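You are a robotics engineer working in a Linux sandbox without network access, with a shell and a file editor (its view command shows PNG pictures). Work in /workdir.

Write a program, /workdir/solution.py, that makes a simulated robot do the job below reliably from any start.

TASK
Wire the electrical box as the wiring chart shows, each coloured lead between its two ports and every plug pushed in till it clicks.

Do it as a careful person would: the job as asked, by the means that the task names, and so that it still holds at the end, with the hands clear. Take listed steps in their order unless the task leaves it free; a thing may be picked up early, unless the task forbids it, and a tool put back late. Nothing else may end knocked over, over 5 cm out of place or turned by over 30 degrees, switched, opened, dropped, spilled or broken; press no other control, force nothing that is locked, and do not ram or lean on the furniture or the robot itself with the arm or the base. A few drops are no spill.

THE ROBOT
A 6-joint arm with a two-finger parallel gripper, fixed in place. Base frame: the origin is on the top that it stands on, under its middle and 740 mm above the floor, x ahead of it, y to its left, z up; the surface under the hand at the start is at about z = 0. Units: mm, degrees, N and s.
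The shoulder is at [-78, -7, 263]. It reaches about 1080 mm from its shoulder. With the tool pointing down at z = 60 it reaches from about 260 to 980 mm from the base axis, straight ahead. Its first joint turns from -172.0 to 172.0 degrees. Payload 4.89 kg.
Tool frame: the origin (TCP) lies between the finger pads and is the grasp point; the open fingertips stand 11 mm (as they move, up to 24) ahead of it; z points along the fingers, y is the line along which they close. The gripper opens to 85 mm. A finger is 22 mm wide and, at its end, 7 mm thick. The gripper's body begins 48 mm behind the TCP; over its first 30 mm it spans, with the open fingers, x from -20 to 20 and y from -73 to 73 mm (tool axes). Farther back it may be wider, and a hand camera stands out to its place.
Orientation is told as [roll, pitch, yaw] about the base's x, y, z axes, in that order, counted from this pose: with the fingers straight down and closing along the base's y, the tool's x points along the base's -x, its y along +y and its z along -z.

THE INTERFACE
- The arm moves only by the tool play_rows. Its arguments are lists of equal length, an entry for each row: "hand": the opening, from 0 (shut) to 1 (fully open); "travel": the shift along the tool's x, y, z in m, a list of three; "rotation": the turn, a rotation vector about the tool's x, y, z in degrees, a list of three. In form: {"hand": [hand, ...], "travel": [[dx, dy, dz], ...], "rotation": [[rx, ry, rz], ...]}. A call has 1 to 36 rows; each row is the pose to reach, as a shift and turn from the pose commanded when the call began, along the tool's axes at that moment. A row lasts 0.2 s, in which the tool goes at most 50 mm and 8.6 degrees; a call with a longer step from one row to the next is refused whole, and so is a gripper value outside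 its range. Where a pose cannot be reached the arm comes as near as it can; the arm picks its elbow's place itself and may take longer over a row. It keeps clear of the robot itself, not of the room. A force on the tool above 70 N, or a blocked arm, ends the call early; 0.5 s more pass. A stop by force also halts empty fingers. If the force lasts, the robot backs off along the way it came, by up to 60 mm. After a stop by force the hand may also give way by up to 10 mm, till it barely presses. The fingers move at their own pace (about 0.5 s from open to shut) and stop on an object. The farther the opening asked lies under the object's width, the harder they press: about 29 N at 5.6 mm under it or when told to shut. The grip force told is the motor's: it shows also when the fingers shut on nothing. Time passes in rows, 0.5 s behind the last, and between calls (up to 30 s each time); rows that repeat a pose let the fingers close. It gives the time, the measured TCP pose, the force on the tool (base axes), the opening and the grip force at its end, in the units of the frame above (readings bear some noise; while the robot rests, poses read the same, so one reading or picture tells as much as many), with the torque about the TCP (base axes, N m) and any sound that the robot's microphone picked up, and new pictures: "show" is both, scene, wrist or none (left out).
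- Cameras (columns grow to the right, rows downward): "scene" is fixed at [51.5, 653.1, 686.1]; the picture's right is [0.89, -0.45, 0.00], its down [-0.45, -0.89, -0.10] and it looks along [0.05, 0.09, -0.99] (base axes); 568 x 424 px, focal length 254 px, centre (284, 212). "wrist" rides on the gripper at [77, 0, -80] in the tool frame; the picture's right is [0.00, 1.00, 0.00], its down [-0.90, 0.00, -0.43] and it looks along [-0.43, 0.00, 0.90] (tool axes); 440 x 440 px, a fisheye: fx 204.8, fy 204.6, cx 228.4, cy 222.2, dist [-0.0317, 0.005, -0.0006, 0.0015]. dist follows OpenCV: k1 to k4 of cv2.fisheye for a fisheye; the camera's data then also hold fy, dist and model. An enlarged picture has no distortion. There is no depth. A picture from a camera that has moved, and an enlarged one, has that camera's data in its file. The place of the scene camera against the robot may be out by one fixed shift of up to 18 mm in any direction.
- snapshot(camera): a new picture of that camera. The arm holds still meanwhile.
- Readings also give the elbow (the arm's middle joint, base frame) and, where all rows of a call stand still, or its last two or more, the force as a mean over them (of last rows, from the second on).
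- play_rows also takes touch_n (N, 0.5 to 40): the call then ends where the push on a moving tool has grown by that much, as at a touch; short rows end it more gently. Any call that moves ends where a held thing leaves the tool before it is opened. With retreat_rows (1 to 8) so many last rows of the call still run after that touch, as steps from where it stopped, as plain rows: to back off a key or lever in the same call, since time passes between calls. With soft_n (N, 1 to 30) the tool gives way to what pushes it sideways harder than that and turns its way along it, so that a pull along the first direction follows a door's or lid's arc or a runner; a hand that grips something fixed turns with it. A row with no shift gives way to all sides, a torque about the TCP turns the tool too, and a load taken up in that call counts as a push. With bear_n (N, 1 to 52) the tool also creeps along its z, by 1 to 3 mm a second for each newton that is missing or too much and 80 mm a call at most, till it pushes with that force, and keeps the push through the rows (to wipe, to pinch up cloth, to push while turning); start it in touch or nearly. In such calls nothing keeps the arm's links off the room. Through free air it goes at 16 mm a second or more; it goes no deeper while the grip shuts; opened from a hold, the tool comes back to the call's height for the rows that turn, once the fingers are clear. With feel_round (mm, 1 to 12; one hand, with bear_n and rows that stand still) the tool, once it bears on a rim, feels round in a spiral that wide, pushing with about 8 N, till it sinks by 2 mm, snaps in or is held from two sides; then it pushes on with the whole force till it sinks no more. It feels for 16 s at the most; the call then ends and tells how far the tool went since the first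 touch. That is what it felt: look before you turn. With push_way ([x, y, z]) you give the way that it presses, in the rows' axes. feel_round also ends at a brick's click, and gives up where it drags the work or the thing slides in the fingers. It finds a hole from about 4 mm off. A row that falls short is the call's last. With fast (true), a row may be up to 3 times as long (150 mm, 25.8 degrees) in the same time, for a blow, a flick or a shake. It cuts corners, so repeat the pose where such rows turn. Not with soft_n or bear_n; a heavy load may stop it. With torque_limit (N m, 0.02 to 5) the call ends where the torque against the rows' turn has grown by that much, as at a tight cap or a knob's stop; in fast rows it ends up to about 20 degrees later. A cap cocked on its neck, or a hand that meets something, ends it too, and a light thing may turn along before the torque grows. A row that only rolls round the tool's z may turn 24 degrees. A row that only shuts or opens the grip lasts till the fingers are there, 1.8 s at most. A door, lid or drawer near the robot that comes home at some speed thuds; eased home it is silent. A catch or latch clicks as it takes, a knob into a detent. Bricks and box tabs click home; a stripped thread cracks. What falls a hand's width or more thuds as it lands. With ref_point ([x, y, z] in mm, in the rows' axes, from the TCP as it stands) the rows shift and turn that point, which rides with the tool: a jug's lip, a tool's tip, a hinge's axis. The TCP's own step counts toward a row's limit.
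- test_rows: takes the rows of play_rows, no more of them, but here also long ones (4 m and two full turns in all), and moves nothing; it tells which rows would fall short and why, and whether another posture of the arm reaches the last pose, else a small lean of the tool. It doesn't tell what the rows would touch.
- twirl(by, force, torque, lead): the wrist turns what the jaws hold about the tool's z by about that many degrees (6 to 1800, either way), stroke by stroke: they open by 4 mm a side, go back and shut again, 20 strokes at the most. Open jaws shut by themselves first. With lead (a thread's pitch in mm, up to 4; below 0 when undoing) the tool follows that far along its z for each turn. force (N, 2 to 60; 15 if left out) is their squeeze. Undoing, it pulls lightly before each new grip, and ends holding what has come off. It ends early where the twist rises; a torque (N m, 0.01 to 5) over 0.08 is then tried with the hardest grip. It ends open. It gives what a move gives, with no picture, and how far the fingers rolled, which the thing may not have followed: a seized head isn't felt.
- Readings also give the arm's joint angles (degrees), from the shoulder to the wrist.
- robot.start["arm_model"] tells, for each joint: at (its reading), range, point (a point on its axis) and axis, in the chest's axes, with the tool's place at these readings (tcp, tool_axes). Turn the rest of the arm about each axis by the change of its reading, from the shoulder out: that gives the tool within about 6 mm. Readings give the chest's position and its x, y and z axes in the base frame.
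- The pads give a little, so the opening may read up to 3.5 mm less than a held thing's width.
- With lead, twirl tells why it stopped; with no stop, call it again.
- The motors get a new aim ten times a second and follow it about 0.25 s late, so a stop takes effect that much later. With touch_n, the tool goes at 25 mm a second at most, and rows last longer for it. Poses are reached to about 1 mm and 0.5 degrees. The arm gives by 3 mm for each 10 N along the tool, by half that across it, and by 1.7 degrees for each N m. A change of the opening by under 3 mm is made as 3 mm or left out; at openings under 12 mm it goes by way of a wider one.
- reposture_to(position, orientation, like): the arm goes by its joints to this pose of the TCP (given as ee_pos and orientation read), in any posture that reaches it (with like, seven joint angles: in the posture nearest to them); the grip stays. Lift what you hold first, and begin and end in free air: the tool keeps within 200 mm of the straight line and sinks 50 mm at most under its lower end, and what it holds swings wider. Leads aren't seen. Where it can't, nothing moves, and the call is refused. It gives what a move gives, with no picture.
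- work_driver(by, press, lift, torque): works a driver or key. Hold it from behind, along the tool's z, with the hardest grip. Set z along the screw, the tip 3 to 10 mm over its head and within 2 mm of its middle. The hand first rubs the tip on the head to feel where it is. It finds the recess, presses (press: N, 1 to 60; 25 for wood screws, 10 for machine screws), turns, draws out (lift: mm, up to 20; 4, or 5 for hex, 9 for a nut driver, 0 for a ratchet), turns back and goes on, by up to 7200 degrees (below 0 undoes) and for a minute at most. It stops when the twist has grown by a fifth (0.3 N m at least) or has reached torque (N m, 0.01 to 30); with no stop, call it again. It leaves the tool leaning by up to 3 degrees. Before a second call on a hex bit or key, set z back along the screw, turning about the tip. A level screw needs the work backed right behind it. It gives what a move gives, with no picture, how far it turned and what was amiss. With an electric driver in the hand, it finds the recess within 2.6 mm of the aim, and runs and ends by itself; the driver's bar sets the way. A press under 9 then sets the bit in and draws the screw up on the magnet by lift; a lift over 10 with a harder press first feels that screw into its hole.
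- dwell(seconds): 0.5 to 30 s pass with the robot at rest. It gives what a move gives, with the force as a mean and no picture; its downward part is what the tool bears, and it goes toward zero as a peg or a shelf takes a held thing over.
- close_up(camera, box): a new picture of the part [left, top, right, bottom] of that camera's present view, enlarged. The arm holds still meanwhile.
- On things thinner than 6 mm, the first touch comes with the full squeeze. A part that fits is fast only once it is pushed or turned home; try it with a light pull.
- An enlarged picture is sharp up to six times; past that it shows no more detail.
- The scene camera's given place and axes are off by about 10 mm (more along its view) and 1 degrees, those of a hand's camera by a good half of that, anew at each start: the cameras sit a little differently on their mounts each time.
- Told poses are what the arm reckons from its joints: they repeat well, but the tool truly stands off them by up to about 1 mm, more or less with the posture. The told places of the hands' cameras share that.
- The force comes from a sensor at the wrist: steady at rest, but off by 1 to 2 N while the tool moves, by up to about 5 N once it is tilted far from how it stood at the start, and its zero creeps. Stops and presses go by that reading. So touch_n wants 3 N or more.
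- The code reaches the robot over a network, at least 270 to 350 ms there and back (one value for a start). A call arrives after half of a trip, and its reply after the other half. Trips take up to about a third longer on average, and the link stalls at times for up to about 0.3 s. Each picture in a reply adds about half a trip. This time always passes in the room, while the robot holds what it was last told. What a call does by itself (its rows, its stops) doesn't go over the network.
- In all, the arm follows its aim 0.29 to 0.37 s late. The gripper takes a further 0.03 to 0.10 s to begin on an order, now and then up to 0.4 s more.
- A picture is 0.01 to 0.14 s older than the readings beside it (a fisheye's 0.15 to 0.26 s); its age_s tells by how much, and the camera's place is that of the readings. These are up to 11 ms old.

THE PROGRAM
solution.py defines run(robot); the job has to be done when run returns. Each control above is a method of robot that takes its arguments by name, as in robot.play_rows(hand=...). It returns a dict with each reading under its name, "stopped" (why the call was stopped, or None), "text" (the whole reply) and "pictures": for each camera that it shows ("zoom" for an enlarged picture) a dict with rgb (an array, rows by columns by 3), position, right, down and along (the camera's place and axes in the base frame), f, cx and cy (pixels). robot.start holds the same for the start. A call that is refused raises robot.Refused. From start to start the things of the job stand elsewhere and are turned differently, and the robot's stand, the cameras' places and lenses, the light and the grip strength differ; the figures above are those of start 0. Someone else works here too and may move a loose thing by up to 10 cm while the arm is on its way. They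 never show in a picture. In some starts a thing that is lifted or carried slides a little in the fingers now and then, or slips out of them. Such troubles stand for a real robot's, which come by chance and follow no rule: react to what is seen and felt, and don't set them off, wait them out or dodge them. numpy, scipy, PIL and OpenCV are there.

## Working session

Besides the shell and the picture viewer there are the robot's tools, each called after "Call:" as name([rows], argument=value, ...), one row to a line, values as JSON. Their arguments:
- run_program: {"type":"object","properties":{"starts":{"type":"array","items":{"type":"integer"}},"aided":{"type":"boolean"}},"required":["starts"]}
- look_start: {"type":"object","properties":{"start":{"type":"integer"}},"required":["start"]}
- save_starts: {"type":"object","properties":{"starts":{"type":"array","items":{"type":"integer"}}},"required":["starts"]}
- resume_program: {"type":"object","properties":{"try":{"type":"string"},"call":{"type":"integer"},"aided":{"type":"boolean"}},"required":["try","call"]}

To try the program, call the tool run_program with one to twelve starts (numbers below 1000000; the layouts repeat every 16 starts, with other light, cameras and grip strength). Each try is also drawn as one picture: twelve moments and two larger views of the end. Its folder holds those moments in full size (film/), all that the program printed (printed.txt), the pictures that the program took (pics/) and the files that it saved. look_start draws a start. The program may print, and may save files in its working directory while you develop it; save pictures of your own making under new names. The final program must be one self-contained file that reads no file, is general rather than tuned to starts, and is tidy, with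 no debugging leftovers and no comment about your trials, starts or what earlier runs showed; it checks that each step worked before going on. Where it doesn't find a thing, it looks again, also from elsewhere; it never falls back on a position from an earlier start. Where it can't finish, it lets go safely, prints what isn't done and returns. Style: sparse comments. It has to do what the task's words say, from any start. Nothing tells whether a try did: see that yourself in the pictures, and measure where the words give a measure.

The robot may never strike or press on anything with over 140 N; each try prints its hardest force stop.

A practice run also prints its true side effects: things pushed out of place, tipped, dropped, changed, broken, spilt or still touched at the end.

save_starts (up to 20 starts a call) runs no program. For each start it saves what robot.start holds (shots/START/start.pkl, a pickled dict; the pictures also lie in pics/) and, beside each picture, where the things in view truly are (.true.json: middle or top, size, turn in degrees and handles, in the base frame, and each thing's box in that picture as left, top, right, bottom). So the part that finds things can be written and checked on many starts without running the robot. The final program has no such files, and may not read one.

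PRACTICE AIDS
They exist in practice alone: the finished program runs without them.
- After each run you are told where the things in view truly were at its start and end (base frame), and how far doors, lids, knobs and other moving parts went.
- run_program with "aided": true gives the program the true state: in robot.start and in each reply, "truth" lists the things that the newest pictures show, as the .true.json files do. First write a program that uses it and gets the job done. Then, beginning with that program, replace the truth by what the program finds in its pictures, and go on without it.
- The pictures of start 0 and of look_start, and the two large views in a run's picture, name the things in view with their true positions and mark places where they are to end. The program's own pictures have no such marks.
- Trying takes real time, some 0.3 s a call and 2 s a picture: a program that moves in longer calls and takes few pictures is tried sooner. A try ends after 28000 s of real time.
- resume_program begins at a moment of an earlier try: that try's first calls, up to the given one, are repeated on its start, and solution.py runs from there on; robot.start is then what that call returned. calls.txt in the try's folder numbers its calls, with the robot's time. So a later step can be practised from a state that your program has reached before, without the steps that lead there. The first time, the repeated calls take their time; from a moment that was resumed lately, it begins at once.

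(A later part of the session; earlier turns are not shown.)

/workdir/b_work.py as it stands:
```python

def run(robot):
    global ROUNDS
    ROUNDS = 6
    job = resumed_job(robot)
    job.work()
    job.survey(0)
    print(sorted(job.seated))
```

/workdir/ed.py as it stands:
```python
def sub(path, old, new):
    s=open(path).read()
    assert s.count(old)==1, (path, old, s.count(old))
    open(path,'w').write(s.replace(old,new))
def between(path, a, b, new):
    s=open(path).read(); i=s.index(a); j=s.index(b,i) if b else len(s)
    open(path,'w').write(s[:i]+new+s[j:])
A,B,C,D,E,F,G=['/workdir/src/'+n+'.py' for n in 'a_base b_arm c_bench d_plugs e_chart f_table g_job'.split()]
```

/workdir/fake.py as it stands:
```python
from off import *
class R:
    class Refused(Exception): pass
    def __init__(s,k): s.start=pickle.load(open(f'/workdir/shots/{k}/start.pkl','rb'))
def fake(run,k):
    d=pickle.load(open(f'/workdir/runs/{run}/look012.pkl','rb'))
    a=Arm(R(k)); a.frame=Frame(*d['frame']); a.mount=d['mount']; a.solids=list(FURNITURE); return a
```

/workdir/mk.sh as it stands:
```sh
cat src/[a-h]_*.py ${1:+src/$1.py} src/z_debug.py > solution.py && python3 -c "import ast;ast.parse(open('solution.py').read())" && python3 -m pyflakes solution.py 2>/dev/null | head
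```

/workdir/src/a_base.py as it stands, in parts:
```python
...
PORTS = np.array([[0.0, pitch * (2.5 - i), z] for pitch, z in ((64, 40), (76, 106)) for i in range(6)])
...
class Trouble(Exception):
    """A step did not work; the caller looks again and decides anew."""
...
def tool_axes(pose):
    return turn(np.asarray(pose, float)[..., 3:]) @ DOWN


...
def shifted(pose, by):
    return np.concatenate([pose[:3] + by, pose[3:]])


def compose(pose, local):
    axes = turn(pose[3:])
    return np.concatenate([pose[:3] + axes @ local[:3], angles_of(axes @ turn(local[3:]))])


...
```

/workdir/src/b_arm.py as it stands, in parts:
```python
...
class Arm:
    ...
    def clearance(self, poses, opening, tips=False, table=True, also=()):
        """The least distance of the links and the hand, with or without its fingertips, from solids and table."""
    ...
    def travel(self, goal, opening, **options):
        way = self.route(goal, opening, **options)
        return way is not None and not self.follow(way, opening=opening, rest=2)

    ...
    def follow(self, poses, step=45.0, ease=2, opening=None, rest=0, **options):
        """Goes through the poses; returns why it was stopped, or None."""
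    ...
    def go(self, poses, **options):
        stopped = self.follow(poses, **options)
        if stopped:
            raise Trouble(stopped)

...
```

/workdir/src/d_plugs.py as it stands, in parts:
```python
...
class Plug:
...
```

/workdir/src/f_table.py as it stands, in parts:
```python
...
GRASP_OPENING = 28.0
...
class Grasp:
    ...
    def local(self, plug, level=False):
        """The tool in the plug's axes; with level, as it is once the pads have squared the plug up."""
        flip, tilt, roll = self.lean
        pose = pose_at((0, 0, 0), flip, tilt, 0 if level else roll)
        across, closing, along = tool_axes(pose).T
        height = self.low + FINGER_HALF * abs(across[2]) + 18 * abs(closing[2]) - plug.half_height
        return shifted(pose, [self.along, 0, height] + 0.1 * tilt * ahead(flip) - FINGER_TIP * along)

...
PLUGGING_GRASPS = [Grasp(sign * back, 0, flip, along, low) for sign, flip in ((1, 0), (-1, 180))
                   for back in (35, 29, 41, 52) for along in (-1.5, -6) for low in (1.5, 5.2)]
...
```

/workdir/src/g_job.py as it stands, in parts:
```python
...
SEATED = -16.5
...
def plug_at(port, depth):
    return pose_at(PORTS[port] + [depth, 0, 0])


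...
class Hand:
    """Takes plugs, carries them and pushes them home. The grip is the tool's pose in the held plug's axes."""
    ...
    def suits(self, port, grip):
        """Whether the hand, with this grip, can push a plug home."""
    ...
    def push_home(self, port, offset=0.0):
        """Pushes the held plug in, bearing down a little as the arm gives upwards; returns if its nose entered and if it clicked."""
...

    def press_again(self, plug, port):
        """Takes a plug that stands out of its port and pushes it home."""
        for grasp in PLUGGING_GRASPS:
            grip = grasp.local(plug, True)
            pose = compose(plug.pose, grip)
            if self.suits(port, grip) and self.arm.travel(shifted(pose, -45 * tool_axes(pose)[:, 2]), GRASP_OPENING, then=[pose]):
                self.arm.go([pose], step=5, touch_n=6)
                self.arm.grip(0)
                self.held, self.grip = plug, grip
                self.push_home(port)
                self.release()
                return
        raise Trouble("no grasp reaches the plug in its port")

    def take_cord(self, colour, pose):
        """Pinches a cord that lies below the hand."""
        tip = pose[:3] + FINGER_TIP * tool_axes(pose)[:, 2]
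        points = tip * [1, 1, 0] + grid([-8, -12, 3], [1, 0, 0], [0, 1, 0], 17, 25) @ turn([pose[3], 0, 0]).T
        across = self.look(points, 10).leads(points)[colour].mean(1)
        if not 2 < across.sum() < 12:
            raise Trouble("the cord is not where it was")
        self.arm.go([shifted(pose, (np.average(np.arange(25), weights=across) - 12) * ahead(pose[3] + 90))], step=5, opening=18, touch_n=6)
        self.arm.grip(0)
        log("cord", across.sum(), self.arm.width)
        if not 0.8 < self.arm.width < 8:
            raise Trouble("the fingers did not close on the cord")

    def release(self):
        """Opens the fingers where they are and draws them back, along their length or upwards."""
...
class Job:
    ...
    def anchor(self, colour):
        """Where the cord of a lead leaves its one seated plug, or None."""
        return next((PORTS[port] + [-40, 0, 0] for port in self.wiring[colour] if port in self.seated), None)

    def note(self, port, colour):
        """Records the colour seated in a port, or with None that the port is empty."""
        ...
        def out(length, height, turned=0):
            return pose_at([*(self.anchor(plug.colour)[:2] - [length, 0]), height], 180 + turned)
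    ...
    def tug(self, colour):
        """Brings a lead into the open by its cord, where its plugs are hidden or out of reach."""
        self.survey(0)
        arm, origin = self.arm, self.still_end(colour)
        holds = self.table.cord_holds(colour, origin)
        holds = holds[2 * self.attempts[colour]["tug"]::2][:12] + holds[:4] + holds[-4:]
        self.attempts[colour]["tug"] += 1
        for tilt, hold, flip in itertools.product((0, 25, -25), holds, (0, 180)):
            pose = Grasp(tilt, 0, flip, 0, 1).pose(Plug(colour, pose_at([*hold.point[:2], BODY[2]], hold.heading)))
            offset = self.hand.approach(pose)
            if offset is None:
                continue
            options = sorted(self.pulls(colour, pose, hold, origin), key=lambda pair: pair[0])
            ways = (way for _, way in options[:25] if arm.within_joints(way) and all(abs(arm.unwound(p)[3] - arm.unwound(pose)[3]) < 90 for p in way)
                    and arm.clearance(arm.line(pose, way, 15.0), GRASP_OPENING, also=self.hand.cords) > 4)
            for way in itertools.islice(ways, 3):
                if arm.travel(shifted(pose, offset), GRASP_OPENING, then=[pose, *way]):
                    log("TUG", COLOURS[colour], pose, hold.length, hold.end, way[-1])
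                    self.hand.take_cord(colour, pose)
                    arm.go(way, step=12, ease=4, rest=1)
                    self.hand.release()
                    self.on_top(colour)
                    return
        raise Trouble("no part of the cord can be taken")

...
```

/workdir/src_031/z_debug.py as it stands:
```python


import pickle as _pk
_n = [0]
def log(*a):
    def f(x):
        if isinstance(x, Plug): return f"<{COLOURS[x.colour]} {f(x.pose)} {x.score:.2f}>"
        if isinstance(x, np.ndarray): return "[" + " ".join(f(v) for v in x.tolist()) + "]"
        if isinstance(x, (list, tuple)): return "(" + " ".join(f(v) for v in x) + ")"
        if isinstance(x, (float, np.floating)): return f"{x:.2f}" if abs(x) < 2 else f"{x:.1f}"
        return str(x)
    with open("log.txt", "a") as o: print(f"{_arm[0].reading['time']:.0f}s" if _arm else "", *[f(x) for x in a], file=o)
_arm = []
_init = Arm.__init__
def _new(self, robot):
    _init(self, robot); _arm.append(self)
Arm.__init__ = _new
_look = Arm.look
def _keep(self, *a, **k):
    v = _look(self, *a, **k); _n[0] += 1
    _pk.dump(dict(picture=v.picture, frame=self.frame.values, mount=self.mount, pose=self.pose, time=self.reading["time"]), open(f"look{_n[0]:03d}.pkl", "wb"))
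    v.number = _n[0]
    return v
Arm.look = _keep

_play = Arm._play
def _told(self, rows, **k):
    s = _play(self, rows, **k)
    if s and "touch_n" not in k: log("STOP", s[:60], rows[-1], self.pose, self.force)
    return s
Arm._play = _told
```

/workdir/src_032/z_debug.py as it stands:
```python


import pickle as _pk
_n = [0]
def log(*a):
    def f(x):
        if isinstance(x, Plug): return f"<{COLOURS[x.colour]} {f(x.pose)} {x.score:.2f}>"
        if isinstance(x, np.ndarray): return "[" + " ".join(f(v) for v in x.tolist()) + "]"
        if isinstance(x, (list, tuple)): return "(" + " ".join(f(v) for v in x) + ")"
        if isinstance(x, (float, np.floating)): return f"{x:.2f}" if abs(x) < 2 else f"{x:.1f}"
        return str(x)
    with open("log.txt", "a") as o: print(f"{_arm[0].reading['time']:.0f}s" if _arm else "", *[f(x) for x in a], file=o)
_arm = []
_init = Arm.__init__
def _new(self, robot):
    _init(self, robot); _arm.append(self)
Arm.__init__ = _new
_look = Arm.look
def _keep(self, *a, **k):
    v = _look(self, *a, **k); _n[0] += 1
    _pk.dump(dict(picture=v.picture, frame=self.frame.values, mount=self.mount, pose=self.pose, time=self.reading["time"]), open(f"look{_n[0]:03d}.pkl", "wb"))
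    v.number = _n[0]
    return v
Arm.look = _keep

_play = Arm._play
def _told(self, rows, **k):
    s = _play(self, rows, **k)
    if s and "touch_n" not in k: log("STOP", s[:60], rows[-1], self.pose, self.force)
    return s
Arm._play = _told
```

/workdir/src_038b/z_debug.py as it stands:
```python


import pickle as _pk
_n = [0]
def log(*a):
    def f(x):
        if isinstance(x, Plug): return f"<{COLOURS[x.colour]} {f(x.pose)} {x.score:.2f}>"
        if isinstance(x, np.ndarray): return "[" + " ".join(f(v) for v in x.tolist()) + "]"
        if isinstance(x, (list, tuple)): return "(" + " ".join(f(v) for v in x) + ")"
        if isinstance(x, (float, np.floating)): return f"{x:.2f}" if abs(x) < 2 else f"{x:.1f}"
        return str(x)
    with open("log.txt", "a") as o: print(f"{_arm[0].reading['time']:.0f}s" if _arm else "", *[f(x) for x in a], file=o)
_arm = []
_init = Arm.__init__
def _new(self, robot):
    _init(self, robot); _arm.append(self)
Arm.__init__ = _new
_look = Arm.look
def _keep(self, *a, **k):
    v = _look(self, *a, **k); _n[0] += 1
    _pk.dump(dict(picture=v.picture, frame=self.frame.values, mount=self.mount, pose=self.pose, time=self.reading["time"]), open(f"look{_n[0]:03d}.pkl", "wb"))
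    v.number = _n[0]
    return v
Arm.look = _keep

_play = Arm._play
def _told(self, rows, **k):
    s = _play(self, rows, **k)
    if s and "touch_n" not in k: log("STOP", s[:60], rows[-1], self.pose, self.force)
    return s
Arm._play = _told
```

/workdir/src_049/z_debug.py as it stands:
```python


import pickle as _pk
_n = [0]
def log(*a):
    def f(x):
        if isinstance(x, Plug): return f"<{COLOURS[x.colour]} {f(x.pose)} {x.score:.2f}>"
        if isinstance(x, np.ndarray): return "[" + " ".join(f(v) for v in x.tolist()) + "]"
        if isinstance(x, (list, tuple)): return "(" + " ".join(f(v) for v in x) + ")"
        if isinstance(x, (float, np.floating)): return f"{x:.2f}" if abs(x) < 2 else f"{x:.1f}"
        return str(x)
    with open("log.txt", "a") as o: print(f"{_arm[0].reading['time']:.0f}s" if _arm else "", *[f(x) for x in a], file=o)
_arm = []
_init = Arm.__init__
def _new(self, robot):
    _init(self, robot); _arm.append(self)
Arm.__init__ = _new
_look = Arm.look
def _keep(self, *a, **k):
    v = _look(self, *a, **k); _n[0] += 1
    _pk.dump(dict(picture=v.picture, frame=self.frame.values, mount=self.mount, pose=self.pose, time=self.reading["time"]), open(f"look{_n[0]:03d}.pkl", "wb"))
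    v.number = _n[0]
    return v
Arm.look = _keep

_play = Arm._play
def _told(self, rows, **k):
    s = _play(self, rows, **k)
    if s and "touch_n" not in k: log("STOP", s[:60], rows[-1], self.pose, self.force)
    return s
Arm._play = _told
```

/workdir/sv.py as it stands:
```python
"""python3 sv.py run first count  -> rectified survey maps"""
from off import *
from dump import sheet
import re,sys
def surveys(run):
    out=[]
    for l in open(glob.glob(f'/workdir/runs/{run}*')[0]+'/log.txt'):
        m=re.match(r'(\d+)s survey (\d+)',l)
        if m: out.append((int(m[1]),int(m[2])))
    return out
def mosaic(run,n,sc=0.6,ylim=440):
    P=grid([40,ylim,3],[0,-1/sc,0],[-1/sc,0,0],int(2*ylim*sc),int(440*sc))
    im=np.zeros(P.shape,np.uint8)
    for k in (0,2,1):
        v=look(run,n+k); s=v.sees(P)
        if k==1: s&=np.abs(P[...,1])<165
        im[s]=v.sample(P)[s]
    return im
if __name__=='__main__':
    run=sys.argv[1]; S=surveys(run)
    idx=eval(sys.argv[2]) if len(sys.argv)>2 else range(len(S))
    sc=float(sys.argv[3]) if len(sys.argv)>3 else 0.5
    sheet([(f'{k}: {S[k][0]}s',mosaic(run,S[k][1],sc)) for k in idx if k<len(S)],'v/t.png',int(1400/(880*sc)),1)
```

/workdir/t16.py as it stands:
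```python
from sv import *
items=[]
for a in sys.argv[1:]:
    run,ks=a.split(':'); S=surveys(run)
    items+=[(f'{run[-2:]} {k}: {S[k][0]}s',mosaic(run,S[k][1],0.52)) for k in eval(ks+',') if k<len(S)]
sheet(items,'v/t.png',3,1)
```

View /workdir/v/t.png

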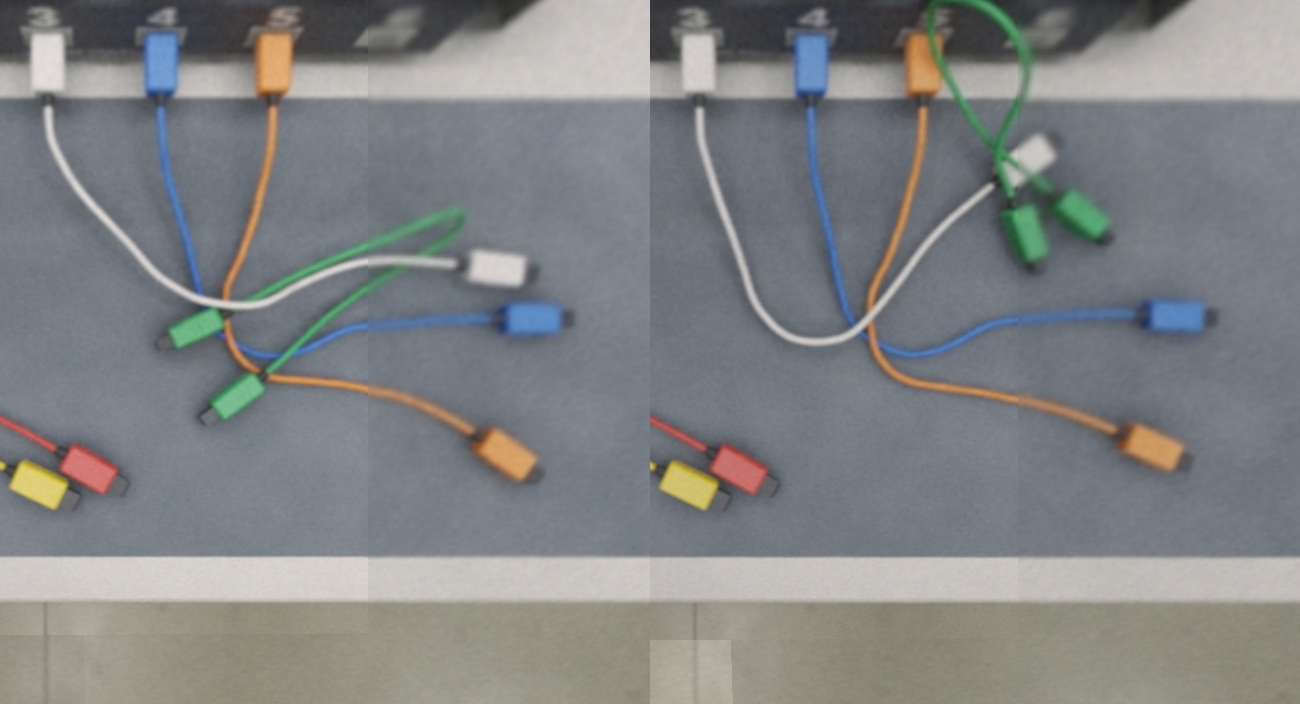

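```bash
cd /workdir && sed -i 's/ROUNDS = 6/ROUNDS = 50/' b_work.py && python3 mkres.py 049_start148 626 b_work.py; sh mk.sh x_res; cat rep.py
```

```text
049_start148 call 364 [0, 1, 2, 3, 4]
import glob,re,sys,itertools
ab={'the plug lies on its side; its partner may do better':'onside','the plug has been moved':'moved','the plug is not where it was':'notthere','no part of the cord can be taken':'nohold','the plug is propped up':'propped','other leads lie on the plug':'covered','the fingers did not close on the plug':'noclose','the plug slipped out':'slip','there is no way to carry the plug':'nocarry','the plug did not go in':'notin','a finger came down on something':'finger','no grasp reaches the plug':'nograsp','the cord is not where it was':'nocord','the fingers did not close on the cord':'nopinch'}
for r in sorted(glob.glob(f'runs/{sys.argv[1]}*')):
    out=[];k=-1
    for l in open(r+'/log.txt'):
        w=l.split()
        if w[1]=='survey': k+=1
        if w[1]=='next': out.append(f'|{k}{w[2][1]}')
        if w[1]=='SEATED': out.append('='+w[2])
        if w[1]=='STAGED': out.append('~')
        if w[1]=='TUG': out.append(f'|{k}TUG{w[2][0]}')
        if w[1] in('SLID','NOTIN','ROLL'): out.append(' '+w[1])
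        if w[1] in('GONE','PROUD'): out.append(f' {w[1]}{w[2]}')
        if w[1]=='STOP': out.append(' STOP'+('F' if 'force' in l else 'L' if 'left' in l else 'R'))
        if w[1]=='TROUBLE': out.append(' '+ab.get(' '.join(w[2:]),' '.join(w[2:6])))
    print(r[5:],''.join(out),'OK' if 'All six' in open(r+'/printed.txt').read() else 'FAIL')
```

Call:
resume_program(try="049_start148", call=364)

```text
start 148: the program ran to its end; ended at 1457 s after 513 calls; force stops 0; side effects: none; picture: runs/059_start148/film.png
truly, at the start (base frame, mm): green lead middle [364.0, 85.0, 4.0]; green plug middle [306.0, 177.0, 7.0], turned 16.0 degrees; green plug middle [356.0, 191.0, 7.0], turned 16.0 degrees; red lead middle [401.0, 11.0, 3.0]; red plug middle [369.0, 113.0, 7.0], turned 3.0 degrees; red plug middle [421.0, 116.0, 7.0], turned 3.0 degrees; orange lead middle [535.0, -19.0, 3.0]; orange plug middle [496.0, 80.0, 7.0], turned 7.0 degrees; orange plug middle [548.0, 87.0, 7.0], turned 7.0 degrees; yellow lead middle [843.0, 15.0, 3.0]; yellow plug middle [805.0, 115.0, 7.0], turned 7.0 degrees; yellow plug middle [856.0, 122.0, 7.0], turned 7.0 degrees; blue lead middle [781.0, -85.0, 3.0]; blue plug middle [797.0, 22.0, 7.0], turned -22.0 degrees; blue plug middle [845.0, 2.0, 7.0], turned -22.0 degrees; white lead middle [989.0, 60.0, 3.0]
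truly, at the end (base frame, mm): green lead middle [724.0, 92.0, 46.0]; green plug middle [810.0, 159.0, 40.0], turned 0.0 degrees; green plug middle [688.0, 159.0, 106.0], turned 0.0 degrees; red lead middle [493.0, 74.0, 45.0]; red plug middle [554.0, 159.0, 40.0], turned 0.0 degrees; red plug middle [460.0, 159.0, 106.0], turned 0.0 degrees; orange lead middle [764.0, 82.0, 41.0]; orange plug middle [745.0, 158.0, 40.0], turned -4.0 degrees; orange plug middle [840.0, 159.0, 106.0], turned 0.0 degrees; yellow lead middle [560.0, 89.0, 34.0]; yellow plug middle [490.0, 159.0, 40.0], turned 0.0 degrees; yellow plug middle [612.0, 159.0, 107.0], turned 0.0 degrees; blue lead middle [634.0, 93.0, 48.0]; blue plug middle [682.0, 159.0, 40.0], turned 0.0 degrees; blue plug middle [536.0, 159.0, 106.0], turned 0.0 degrees; white lead middle [697.0, 83.0, 48.0]
[0, 1, 2, 3, 4, np.int64(5), np.int64(6), np.int64(7), np.int64(8), np.int64(9), np.int64(10), np.int64(11)]
```

```bash
cd /workdir && python3 rep.py 059; grep -n "gauge\|PROUD\|doubt\|GONE\|STOP\|WRING" runs/059_start148/log.txt | cut -c1-260; grep -h "gauge" runs/049*/log.txt | cut -c1-220 | tail -30
```

```text
059_start148 |0g onside|3TUGg|4g~|5g=5|6y=8|7r=6|10TUGg|11g=9|12b=7|13o=11|16TUGw GONE2|17w=2|18w=10 PROUD4 stopped in row 9: PROUD5 PROUD4 stopped in row 10: PROUD10 PROUD11 FAIL
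114:1182s GONE 2 0.12 0.95 105
141:1313s gauge 0:0.4/-0.7/0.33 1:0.5/-1.4/0.47 2:0.1/0.6/0.33 3:0.3/-0.4/0.31 4:-0.5/-3.6/0.44 5:-2.7/-9.1/0.29 6:0.3/0.4/0.48 7:0.5/0.2/0.40 8:0.4/0.3/0.43 9:0.5/-0.0/0.44 10:0.4/-0.6/0.40 11:-0.0/-4.7/0.44
142:1316s gauge 0:0.5/-0.8/0.33 1:0.6/-1.4/0.46 2:0.2/0.5/0.28 3:0.2/0.5/0.43 4:-0.3/-4.7/0.47 5:-3.2/-16.1/0.12 6:0.6/0.0/0.48 7:0.7/-0.2/0.42 8:0.4/0.4/0.44 9:0.4/-0.7/0.43 10:0.4/0.0/0.42 11:-0.1/-5.1/0.44
143:1316s PROUD 4 <orange [-16.8 -94.8 40.0 -4.7 0.00 0.00] 0.47>
145:1336s gauge 0:0.5/0.1/0.34 1:0.5/-1.1/0.48 2:0.3/1.0/0.33 3:0.1/-1.1/0.31 4:-0.6/-4.2/0.44 5:-3.1/-9.1/0.29 6:0.4/0.2/0.48 7:0.4/-0.1/0.39 8:0.5/0.7/0.43 9:0.3/-0.1/0.42 10:-0.8/1.5/0.43 11:-0.3/-4.8/0.44
146:1339s gauge 0:0.2/-0.6/0.34 1:0.4/-1.2/0.46 2:0.3/1.1/0.27 3:0.3/-0.8/0.45 4:-0.2/-4.1/0.45 5:-4.0/-8.6/0.11 6:0.5/0.6/0.48 7:0.6/-0.0/0.42 8:0.6/-0.1/0.43 9:0.2/-0.4/0.44 10:-0.5/1.8/0.44 11:-0.1/-5.3/0.43
147:1339s PROUD 5 <green [-20.5 -156.9 40.0 -8.6 0.00 0.00] 0.11>
151:1367s gauge 0:0.5/-0.3/0.33 1:0.5/-0.7/0.47 2:0.2/1.1/0.32 3:0.2/-0.8/0.31 4:-0.5/-3.2/0.45 5:0.5/0.8/0.30 6:0.4/-0.0/0.48 7:0.4/0.2/0.40 8:0.5/0.9/0.43 9:0.5/-0.1/0.42 10:-0.6/3.1/0.43 11:-0.4/-1.1/0.43
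152:1370s gauge 0:0.3/-0.1/0.33 1:0.5/-0.9/0.46 2:0.5/1.4/0.28 3:0.1/-0.2/0.44 4:-0.5/-3.9/0.46 5:-4.1/-9.1/0.09 6:0.6/0.2/0.49 7:0.7/0.0/0.41 8:0.4/0.5/0.43 9:0.2/0.1/0.44 10:-0.7/3.5/0.43 11:-0.2/-1.7/0.43
153:1370s PROUD 4 <orange [-17.0 -95.0 40.0 -3.9 0.00 0.00] 0.46>
155:1389s gauge 0:0.7/0.4/0.33 1:0.7/-0.8/0.48 2:0.5/0.6/0.31 3:0.5/-0.4/0.32 4:-0.4/-3.8/0.44 5:0.6/0.3/0.31 6:0.6/0.2/0.47 7:0.6/-0.0/0.40 8:0.7/0.4/0.44 9:0.8/-0.1/0.41 10:-1.1/3.1/0.43 11:-0.3/-1.0/0.44
156:1393s gauge 0:0.2/-0.0/0.33 1:0.4/-0.4/0.46 2:-0.0/0.5/0.28 3:-0.1/-0.7/0.44 4:-0.6/-4.3/0.46 5:-2.0/-12.1/0.07 6:0.3/0.1/0.48 7:0.4/-0.1/0.41 8:0.3/0.3/0.43 9:0.1/-1.0/0.43 10:-1.5/2.8/0.44 11:-0.3/-2.1/0.43
157:1393s PROUD 10 <white [-18.0 -114.8 106.0 2.8 0.00 0.00] 0.44>
161:1419s gauge 0:0.5/-0.5/0.34 1:0.6/-1.3/0.47 2:0.4/0.9/0.32 3:0.2/-0.7/0.31 4:-0.4/-3.5/0.45 5:0.4/0.6/0.31 6:0.5/0.7/0.48 7:0.7/0.2/0.40 8:0.7/0.5/0.44 9:0.6/-0.0/0.42 10:0.3/-1.2/0.42 11:-0.3/-1.3/0.43
162:1423s gauge 0:0.7/-0.3/0.33 1:0.4/-0.4/0.46 2:0.4/1.1/0.28 3:0.3/-0.6/0.44 4:-0.3/-3.8/0.47 5:-0.7/-0.5/0.08 6:0.9/0.3/0.48 7:0.8/0.1/0.41 8:0.8/0.5/0.43 9:0.5/-0.2/0.43 10:0.1/-0.5/0.43 11:-0.2/-2.3/0.43
163:1423s PROUD 11 <orange [-16.7 -189.8 106.0 -2.3 0.00 0.00] 0.43>
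167:1449s gauge 0:0.8/-0.3/0.34 1:0.7/-1.6/0.47 2:0.6/1.1/0.32 3:0.5/-1.0/0.32 4:-0.3/-3.4/0.44 5:0.6/0.2/0.31 6:0.8/0.2/0.48 7:0.7/-0.1/0.40 8:0.7/0.4/0.44 9:0.7/0.2/0.42 10:0.3/-1.1/0.42 11:0.4/-1.1/0.43
464s gauge 0:1.0/0.5/0.44 1:1.0/-0.1/0.45 2:1.0/-0.1/0.39 3:1.3/-0.6/0.45 4:1.3/-0.2/0.45 5:1.2/-0.7/0.44
877s gauge 0:0.8/4.3/0.33 1:0.5/-1.1/0.46 2:0.7/1.5/0.31 3:0.7/-0.5/0.31 4:0.6/-0.0/0.48 5:0.6/-0.3/0.33 6:0.3/0.0/0.46 7:0.5/0.5/0.39 8:0.5/0.5/0.42 9:0.5/-0.5/0.45 10:0.6/-0.6/0.44 11:0.7/-1.5/0.48
738s gauge 0:0.3/-0.0/0.47 1:0.3/-0.5/0.45 2:0.5/-0.1/0.42 3:0.1/-0.1/0.48 4:0.1/-0.4/0.46 5:0.1/-0.3/0.43
1777s gauge 0:0.1/0.9/0.33 1:0.3/-0.7/0.47 2:-0.0/-1.0/0.32 3:0.0/-1.2/0.32 4:0.0/0.1/0.45 5:-0.0/0.5/0.32 6:0.3/-0.0/0.46 7:0.3/0.3/0.38 8:0.2/0.4/0.43 9:0.1/-0.5/0.45 10:-0.1/1.4/0.45 11:-0.3/-0.4/0.45
562s gauge 0:0.4/-0.0/0.49 1:0.5/-0.4/0.46 2:0.6/-0.2/0.41 3:0.5/-0.3/0.49 4:0.4/-0.1/0.47 5:0.4/0.1/0.46
876s gauge 0:0.4/0.7/0.35 1:0.5/-1.0/0.48 2:0.5/-0.0/0.35 3:0.5/-0.1/0.32 4:0.3/-0.1/0.48 5:0.6/-7.4/0.34 6:0.4/-0.6/0.47 7:0.6/0.3/0.41 8:0.6/0.3/0.47 9:0.5/-0.3/0.46 10:0.6/-0.5/0.45 11:0.4/-0.2/0.48
600s gauge 0:0.7/0.8/0.46 1:0.9/0.1/0.49 2:1.0/0.1/0.41 3:1.1/-0.1/0.46 4:0.8/-0.2/0.42 5:1.3/-1.4/0.39
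1130s gauge 0:0.4/0.3/0.32 1:0.6/-0.4/0.51 2:0.5/-0.6/0.33 3:0.5/-0.3/0.32 4:0.5/-0.2/0.46 5:0.8/1.0/0.35 6:0.4/-0.4/0.49 7:0.5/-0.5/0.45 8:0.5/0.7/0.43 9:0.6/-0.3/0.48 10:0.9/-0.0/0.42 11:-0.8/-5.4/0.45
1134s gauge 0:0.7/1.7/0.32 1:0.9/-0.2/0.51 2:0.9/-0.7/0.29 3:1.0/-0.0/0.49 4:1.0/-0.3/0.46 5:0.8/-0.8/0.26 6:0.8/-0.3/0.49 7:0.9/-0.2/0.45 8:1.2/0.4/0.45 9:0.9/-0.1/0.47 10:0.7/-0.2/0.42 11:-0.8/-6.0/0.46
1160s gauge 0:0.7/0.7/0.32 1:0.8/0.0/0.50 2:1.0/-0.2/0.32 3:0.8/-0.4/0.32 4:0.7/-0.4/0.45 5:0.9/1.2/0.34 6:0.6/-0.4/0.48 7:0.6/-0.4/0.45 8:0.7/0.6/0.45 9:1.0/-0.2/0.47 10:0.9/-0.2/0.41 11:0.5/-0.4/0.41
472s gauge 0:0.7/0.3/0.45 1:0.8/0.0/0.46 2:0.9/0.4/0.36 3:0.9/-0.5/0.43 4:0.9/-0.2/0.40 5:1.0/-0.2/0.42
770s gauge 0:0.6/-0.1/0.31 1:0.9/0.1/0.47 2:0.8/0.7/0.29 3:0.8/-0.4/0.29 4:0.9/0.0/0.43 5:1.1/-7.4/0.28 6:0.8/0.3/0.47 7:0.7/0.1/0.41 8:0.6/1.6/0.35 9:0.9/-0.3/0.42 10:0.9/-0.0/0.41 11:0.8/0.0/0.39
531s gauge 0:0.7/-0.3/0.48 1:0.9/-0.4/0.47 2:1.0/0.2/0.39 3:0.9/-0.1/0.45 4:0.8/-0.3/0.42 5:0.8/-0.6/0.40
835s gauge 0:0.6/0.3/0.35 1:1.0/-0.3/0.48 2:0.9/-0.6/0.31 3:0.7/-0.8/0.31 4:0.7/-0.3/0.44 5:0.9/1.2/0.33 6:0.9/0.4/0.48 7:0.9/-0.3/0.45 8:0.9/0.3/0.42 9:1.0/-0.2/0.44 10:0.7/-0.5/0.42 11:0.7/0.2/0.43
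610s gauge 0:0.7/0.2/0.44 1:0.8/-0.4/0.43 2:0.7/0.2/0.37 3:0.8/-0.4/0.42 4:0.7/-0.2/0.41 5:0.7/-0.4/0.40
985s gauge 0:0.3/0.2/0.31 1:0.3/-1.0/0.45 2:0.3/-0.5/0.28 3:0.3/-0.7/0.27 4:0.3/-0.1/0.44 5:0.4/-6.5/0.30 6:0.4/0.3/0.44 7:0.3/0.6/0.38 8:0.4/0.6/0.43 9:0.7/-0.4/0.44 10:0.5/-0.4/0.40 11:0.5/0.1/0.43
788s gauge 0:0.5/-0.4/0.47 1:0.7/-0.4/0.43 2:0.5/0.2/0.40 3:0.5/-0.3/0.46 4:0.6/0.2/0.43
1652s gauge 0:0.6/-0.6/0.33 1:0.5/-1.3/0.46 2:0.4/0.7/0.30 3:0.5/-0.4/0.39 4:0.4/-0.0/0.44 6:0.5/1.1/0.46 7:0.4/0.0/0.37 8:0.4/0.5/0.44 10:0.6/-0.3/0.34 11:0.4/-0.7/0.41
453s gauge 0:0.3/0.6/0.47 1:0.5/-0.5/0.47 2:0.4/-0.1/0.40 3:0.2/-0.4/0.49 4:0.2/-0.2/0.46 5:0.2/-0.9/0.43
768s gauge 0:0.4/1.5/0.35 1:0.4/-0.9/0.50 2:0.2/-0.4/0.33 3:0.4/-0.8/0.32 4:0.2/-0.1/0.48 5:0.3/-7.3/0.33 6:0.5/-0.2/0.49 7:0.5/-0.3/0.44 8:0.3/0.8/0.47 9:0.4/-0.6/0.48 10:0.4/-0.4/0.45 11:0.1/-0.7/0.48
482s gauge 0:0.5/0.2/0.44 1:0.7/-0.3/0.46 2:0.6/-0.1/0.40 3:0.6/-0.5/0.46 4:0.6/-0.1/0.43 5:0.6/-1.0/0.42
945s gauge 0:0.6/6.3/0.34 1:0.8/-1.1/0.49 2:0.5/-6.8/0.29 3:0.5/-0.7/0.33 4:0.8/0.5/0.46 5:0.9/-0.1/0.32 6:0.6/0.2/0.47 7:0.8/-0.2/0.44 8:0.7/0.3/0.39 9:0.9/-0.1/0.44 10:0.5/-1.0/0.43 11:0.8/-0.1/0.42
628s gauge 0:0.9/0.1/0.47 1:0.9/-0.6/0.48 2:0.7/0.1/0.42 3:0.8/-0.4/0.49 4:0.7/-0.4/0.48 5:0.6/0.2/0.45
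1024s gauge 0:0.6/1.4/0.34 1:0.6/-1.0/0.49 2:0.3/0.3/0.34 3:0.4/0.0/0.33 4:0.4/-0.3/0.51 5:0.3/0.4/0.35 6:0.5/-0.0/0.47 7:0.6/0.2/0.42 8:0.5/0.2/0.45 9:0.5/-0.6/0.47 10:0.5/-0.6/0.45 11:0.4/-0.4/0.47
813s gauge 0:1.4/0.8/0.43 1:1.4/-0.2/0.46 2:1.5/-0.0/0.39 3:1.7/-0.2/0.47 4:1.5/-0.3/0.45 5:1.7/-0.3/0.45
1216s gauge 0:0.7/7.7/0.31 1:1.0/-0.5/0.49 2:0.6/-0.3/0.32 3:1.2/-0.3/0.31 4:0.9/-0.4/0.48 5:0.8/-6.3/0.32 6:0.8/-0.2/0.47 7:0.8/0.2/0.43 8:1.0/1.0/0.43 9:1.0/-0.6/0.46 10:0.5/-0.5/0.46 11:0.6/-0.8/0.47
```

```bash
cd /workdir && grep -v "survey" runs/059_start148/log.txt | awk '$1+0>=1090 && $1+0<=1335' | cut -c1-250; python3 t16.py 059:11,12,13,14,16,17
```

```text
1093s costs ((orange -0.62 0 ) (white 1.84 0 ))
1093s next <orange [-192.5 -164.4 7.0 -100.4 0.00 0.00] 0.97> 11
1101s examine 88 <orange [-192.6 -164.3 7.0 -100.8 0.00 0.00] 1.14>
1105s grasp <orange [-192.5 -164.0 7.2 -100.9 1.32 -0.20] 0.51> 0.08 (0 35 0) -1.50 1.50 [0.00 0.00 45.0]
1105s nearer 89 <orange [-192.4 -164.2 7.4 -100.8 0.04 -0.31] 0.53>
1111s width 18.0 [-0.18 -0.25 0.13 -0.11 -0.20 -0.08] [-0.11 -0.47 -0.31]
1111s carry [-179.9 -143.9 100.0 -101.0] [-120.0 -190.0 143.5 0.00] [-79.0 -190.0 123.5 0.00] [-44.0 -190.0 113.5 0.00]
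1120s held 90 [-0.81 0.28 -0.35 0.06 1.88 -0.00] (0.46 0.45 0.45) 18.0
1129s push -20.4 [-0.00 -0.30 1.10] 
1131s press -15.9 [-16.4 3.1 6.5] heard: snap [-0.01 0.34 0.31 -1.22 0.09]
1133s eased -15.9 [-11.6 2.5 8.5]
1138s SEATED 11
1144s costs ((white 5.5 0 tug))
1153s costs ((white 5.5 0 tug))
1164s TUG white [-160.5 7.8 24.5 -46.1 -0.00 0.00] 250.4 [-112.0 -111.0 3.0] [-235.0 90.0 27.5 -36.8 0.00 0.00]
1169s cord 4.1 2.0
1182s GONE 2 0.12 0.95 105
1185s costs ((white 7.4 0 ))
1185s next <white [-155.0 11.1 7.0 -49.0 0.00 0.00] 1.04> 2
1192s examine 110 <white [-154.5 10.6 7.0 -49.1 0.00 0.00] 1.07>
1196s grasp <white [-154.5 10.7 7.0 -49.0 0.06 0.23] 0.50> 0.08 (0 35 0) -1.50 1.50 [0.00 0.00 45.0]
1196s nearer 111 <white [-154.5 10.6 7.0 -49.1 0.17 -0.03] 0.50>
1202s width 18.0 [-0.26 -0.32 0.13 0.17 0.10 0.00] [0.12 -0.78 1.28]
1202s carry [-90.0 31.5 280.0 -49.1] [-90.0 31.5 390.0 -49.1] [-205.0 162.0 390.0 0.00] [-205.0 154.0 302.0 0.00] [-152.0 10.0 230.0 -15.0] [-116.0 -53.0 165.0 -25.0] [-100.0 7.0 70.0 -10.0] [-44.0 32.0 47.5 0.00]
1226s held 112 [0.53 -0.14 -0.55 -0.09 0.01 0.13] (0.56 0.56 0.56) 18.0
1231s push -20.4 [-3.6 0.01 -0.40] 
1233s press -14.5 [-14.0 1.18 5.5] heard: snap [-0.23 -0.52 0.21 0.02 -0.44]
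1234s eased -14.6 [0.90 -0.10 8.0]
1239s SEATED 2
1246s costs ((white 1.07 0 ))
1246s next <white [-256.9 137.3 7.0 127.8 0.00 0.00] 1.04> 10
1258s examine 118 <white [-257.2 137.1 7.0 127.5 0.00 0.00] 1.19>
1268s grasp <white [-257.2 137.1 7.1 127.7 0.49 0.28] 0.56> 1.09 (180 -35 0) -1.50 1.50 [0.00 0.00 45.0]
1268s nearer 119 <white [-256.8 137.2 7.2 127.6 0.32 1.61] 0.50>
1274s width 18.0 [-0.51 -0.00 -0.27 0.41 0.20 0.08] [0.29 0.23 -0.55]
1274s carry [-225.1 105.6 100.0 128.0] [-120.0 -114.0 143.5 0.00] [-79.0 -114.0 123.5 0.00] [-44.0 -114.0 113.5 0.00]
1284s held 120 [-0.10 -0.38 -0.17 0.70 -0.01 -0.37] (0.36 0.36 0.36) 18.0
1292s push -20.1 [-0.10 2.2 0.80] 
1294s press -15.9 [-17.6 3.6 5.5] heard: snap [-0.58 -0.00 0.25 -0.80 0.30]
1296s eased -16.0 [-12.2 5.8 8.9]
1301s SEATED 10
1313s gauge 0:0.4/-0.7/0.33 1:0.5/-1.4/0.47 2:0.1/0.6/0.33 3:0.3/-0.4/0.31 4:-0.5/-3.6/0.44 5:-2.7/-9.1/0.29 6:0.3/0.4/0.48 7:0.5/0.2/0.40 8:0.4/0.3/0.43 9:0.5/-0.0/0.44 10:0.4/-0.6/0.40 11:-0.0/-4.7/0.44
1316s gauge 0:0.5/-0.8/0.33 1:0.6/-1.4/0.46 2:0.2/0.5/0.28 3:0.2/0.5/0.43 4:-0.3/-4.7/0.47 5:-3.2/-16.1/0.12 6:0.6/0.0/0.48 7:0.7/-0.2/0.42 8:0.4/0.4/0.44 9:0.4/-0.7/0.43 10:0.4/0.0/0.42 11:-0.1/-5.1/0.44
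1316s PROUD 4 <orange [-16.8 -94.8 40.0 -4.7 0.00 0.00] 0.47>
1324s TROUBLE stopped in row 9: the force on the tool changed by as much as was asked; the commanded pose now lies on the row's line, as far along as the tool got
```

View /workdir/v/t.png

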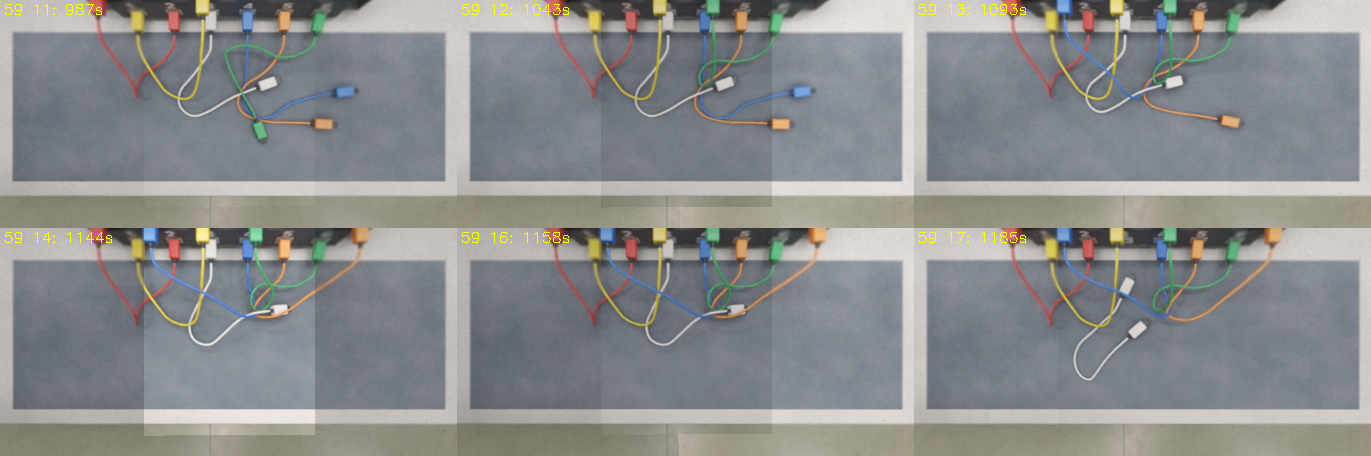

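```bash
cd /workdir && sh mk.sh && cat off.py | head -20; cat > t60.py <<'E'
from fake import *
arm=fake('049_start148',4)
job=Job.__new__(Job); job.arm=arm; job.seated={}; job.furniture=list(arm.solids); job.hand=Hand(arm,0)
for p in range(12): job.note(p,0)
for port in range(6):
    job.note(port,None)
    plug=Plug(0,plug_at(port,SEATED)); out=[]
    for g in PLUGGING_GRASPS[:16:2]:
        grip=g.local(plug,True); pose=compose(plug.pose,grip)
        out.append(f"{g.lean[1]}/{g.along}:{int(job.hand.suits(port,grip))} {arm.clearance(pose,18):.0f} {arm.clearance(pose,28):.0f} {arm.clearance(pose,28,also=job.hand.cords):.0f}")
    print(port,' | '.join(out)); job.note(port,0)
print(PORTS[:,1])
E
python3 t60.py
```

```text
import pickle,glob,sys,os
import numpy as np
np.set_printoptions(precision=2,suppress=True,linewidth=170)
G={}
for f in sorted(glob.glob('/workdir/src/[a-h]_*.py')): exec(compile(open(f).read(),f,'exec'),G)
globals().update(G)
def load(run):
    d=pickle.load(open(f'/workdir/runs/{run}/data.pkl','rb'))
    fr=Frame(*d['frame']); d['F']=fr
    d['V']={k:View(p,fr,d['mount']) for k,p in d['pics'].items()}
    T=[]
    tr=[d['truth'][i] for i in sorted(d['truth']) if i<3]
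    seen={}
    for t in tr:
        for th in (t['things'] if isinstance(t,dict) else t or []):
            if 'plug' in th['name']: seen[(th['name'],tuple(th['centre']))]=th
    for th in seen.values():
        c=fr.axes.T@(th['centre']-fr.origin); h=wrap(th['yaw']+90-fr.values[3])
        T.append((th['name'].split()[0],c-5.5*ahead(h),h))
    d['T']=T
0 35/-1.5:0 -1 -1 -12 | 35/-6:0 3 3 -12 | 29/-1.5:0 -7 -7 -12 | 29/-6:0 -2 -2 -12 | 41/-1.5:1 4 4 -12 | 41/-6:1 6 6 -12 | 52/-1.5:1 11 11 -13 | 52/-6:1 13 13 -13
1 35/-1.5:0 1 0 -12 | 35/-6:1 4 4 -12 | 29/-1.5:0 -4 -5 -10 | 29/-6:0 -0 -1 -12 | 41/-1.5:1 6 6 -13 | 41/-6:1 7 8 -13 | 52/-1.5:1 12 12 -16 | 52/-6:1 13 13 -14
2 35/-1.5:1 8 8 -10 | 35/-6:1 8 10 -10 | 29/-1.5:1 7 5 -5 | 29/-6:1 8 7 -5 | 41/-1.5:1 9 11 -16 | 41/-6:1 10 12 -16 | 52/-1.5:1 13 15 -23 | 52/-6:1 14 16 -18
3 35/-1.5:1 8 8 -10 | 35/-6:1 8 10 -10 | 29/-1.5:1 7 5 -5 | 29/-6:1 8 7 -5 | 41/-1.5:1 9 11 -16 | 41/-6:1 10 12 -16 | 52/-1.5:1 13 15 -23 | 52/-6:1 14 16 -18
4 35/-1.5:0 1 0 -12 | 35/-6:1 4 4 -12 | 29/-1.5:0 -4 -5 -10 | 29/-6:0 -0 -1 -12 | 41/-1.5:1 6 6 -13 | 41/-6:1 7 8 -13 | 52/-1.5:1 12 12 -16 | 52/-6:1 13 13 -14
5 35/-1.5:0 -1 -1 -12 | 35/-6:0 3 3 -12 | 29/-1.5:0 -7 -7 -12 | 29/-6:0 -2 -2 -12 | 41/-1.5:1 4 4 -12 | 41/-6:1 6 6 -12 | 52/-1.5:1 11 11 -13 | 52/-6:1 13 13 -13
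[ 160.   96.   32.  -32.  -96. -160.  190.  114.   38.  -38. -114. -190.]
```

```bash
cd /workdir && cat > e1.py <<'E'
from ed import *
between(G, "    def press_again(self", "    def take_cord(", '''    def press_again(self, plug, port):
        """Takes a plug that stands out of its port, keeping as clear of the others as can be, and pushes it home."""
        arm = self.arm
        grips = [grip for grip in (grasp.local(plug, True) for grasp in PLUGGING_GRASPS) if self.suits(port, grip)]
        for grip in sorted(grips, key=lambda grip: -min(10, arm.clearance(compose(plug.pose, grip), GRASP_OPENING))):
            pose = compose(plug.pose, grip)
            if arm.travel(shifted(pose, -45 * tool_axes(pose)[:, 2]), GRASP_OPENING, then=[pose]):
                if arm.follow([pose], step=5, touch_n=6) and np.linalg.norm(arm.pose[:3] - pose[:3]) > 4:
                    raise Trouble("something is in the way to the plug")
                arm.grip(0)
                self.held, self.grip = plug, grip
                self.push_home(port)
                self.release()
                return
        raise Trouble("no grasp reaches the plug in its port")

''')
sub(G, '''                    arm.go(way, step=12, ease=4, rest=1)
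''', '''                    arm.follow(way, ease=4, rest=1, **(dict(step=12) if self.anchor(colour) is None else dict(step=3, touch_n=4)))
''')
E
python3 e1.py; sh mk.sh
```

```text
(no output)
```

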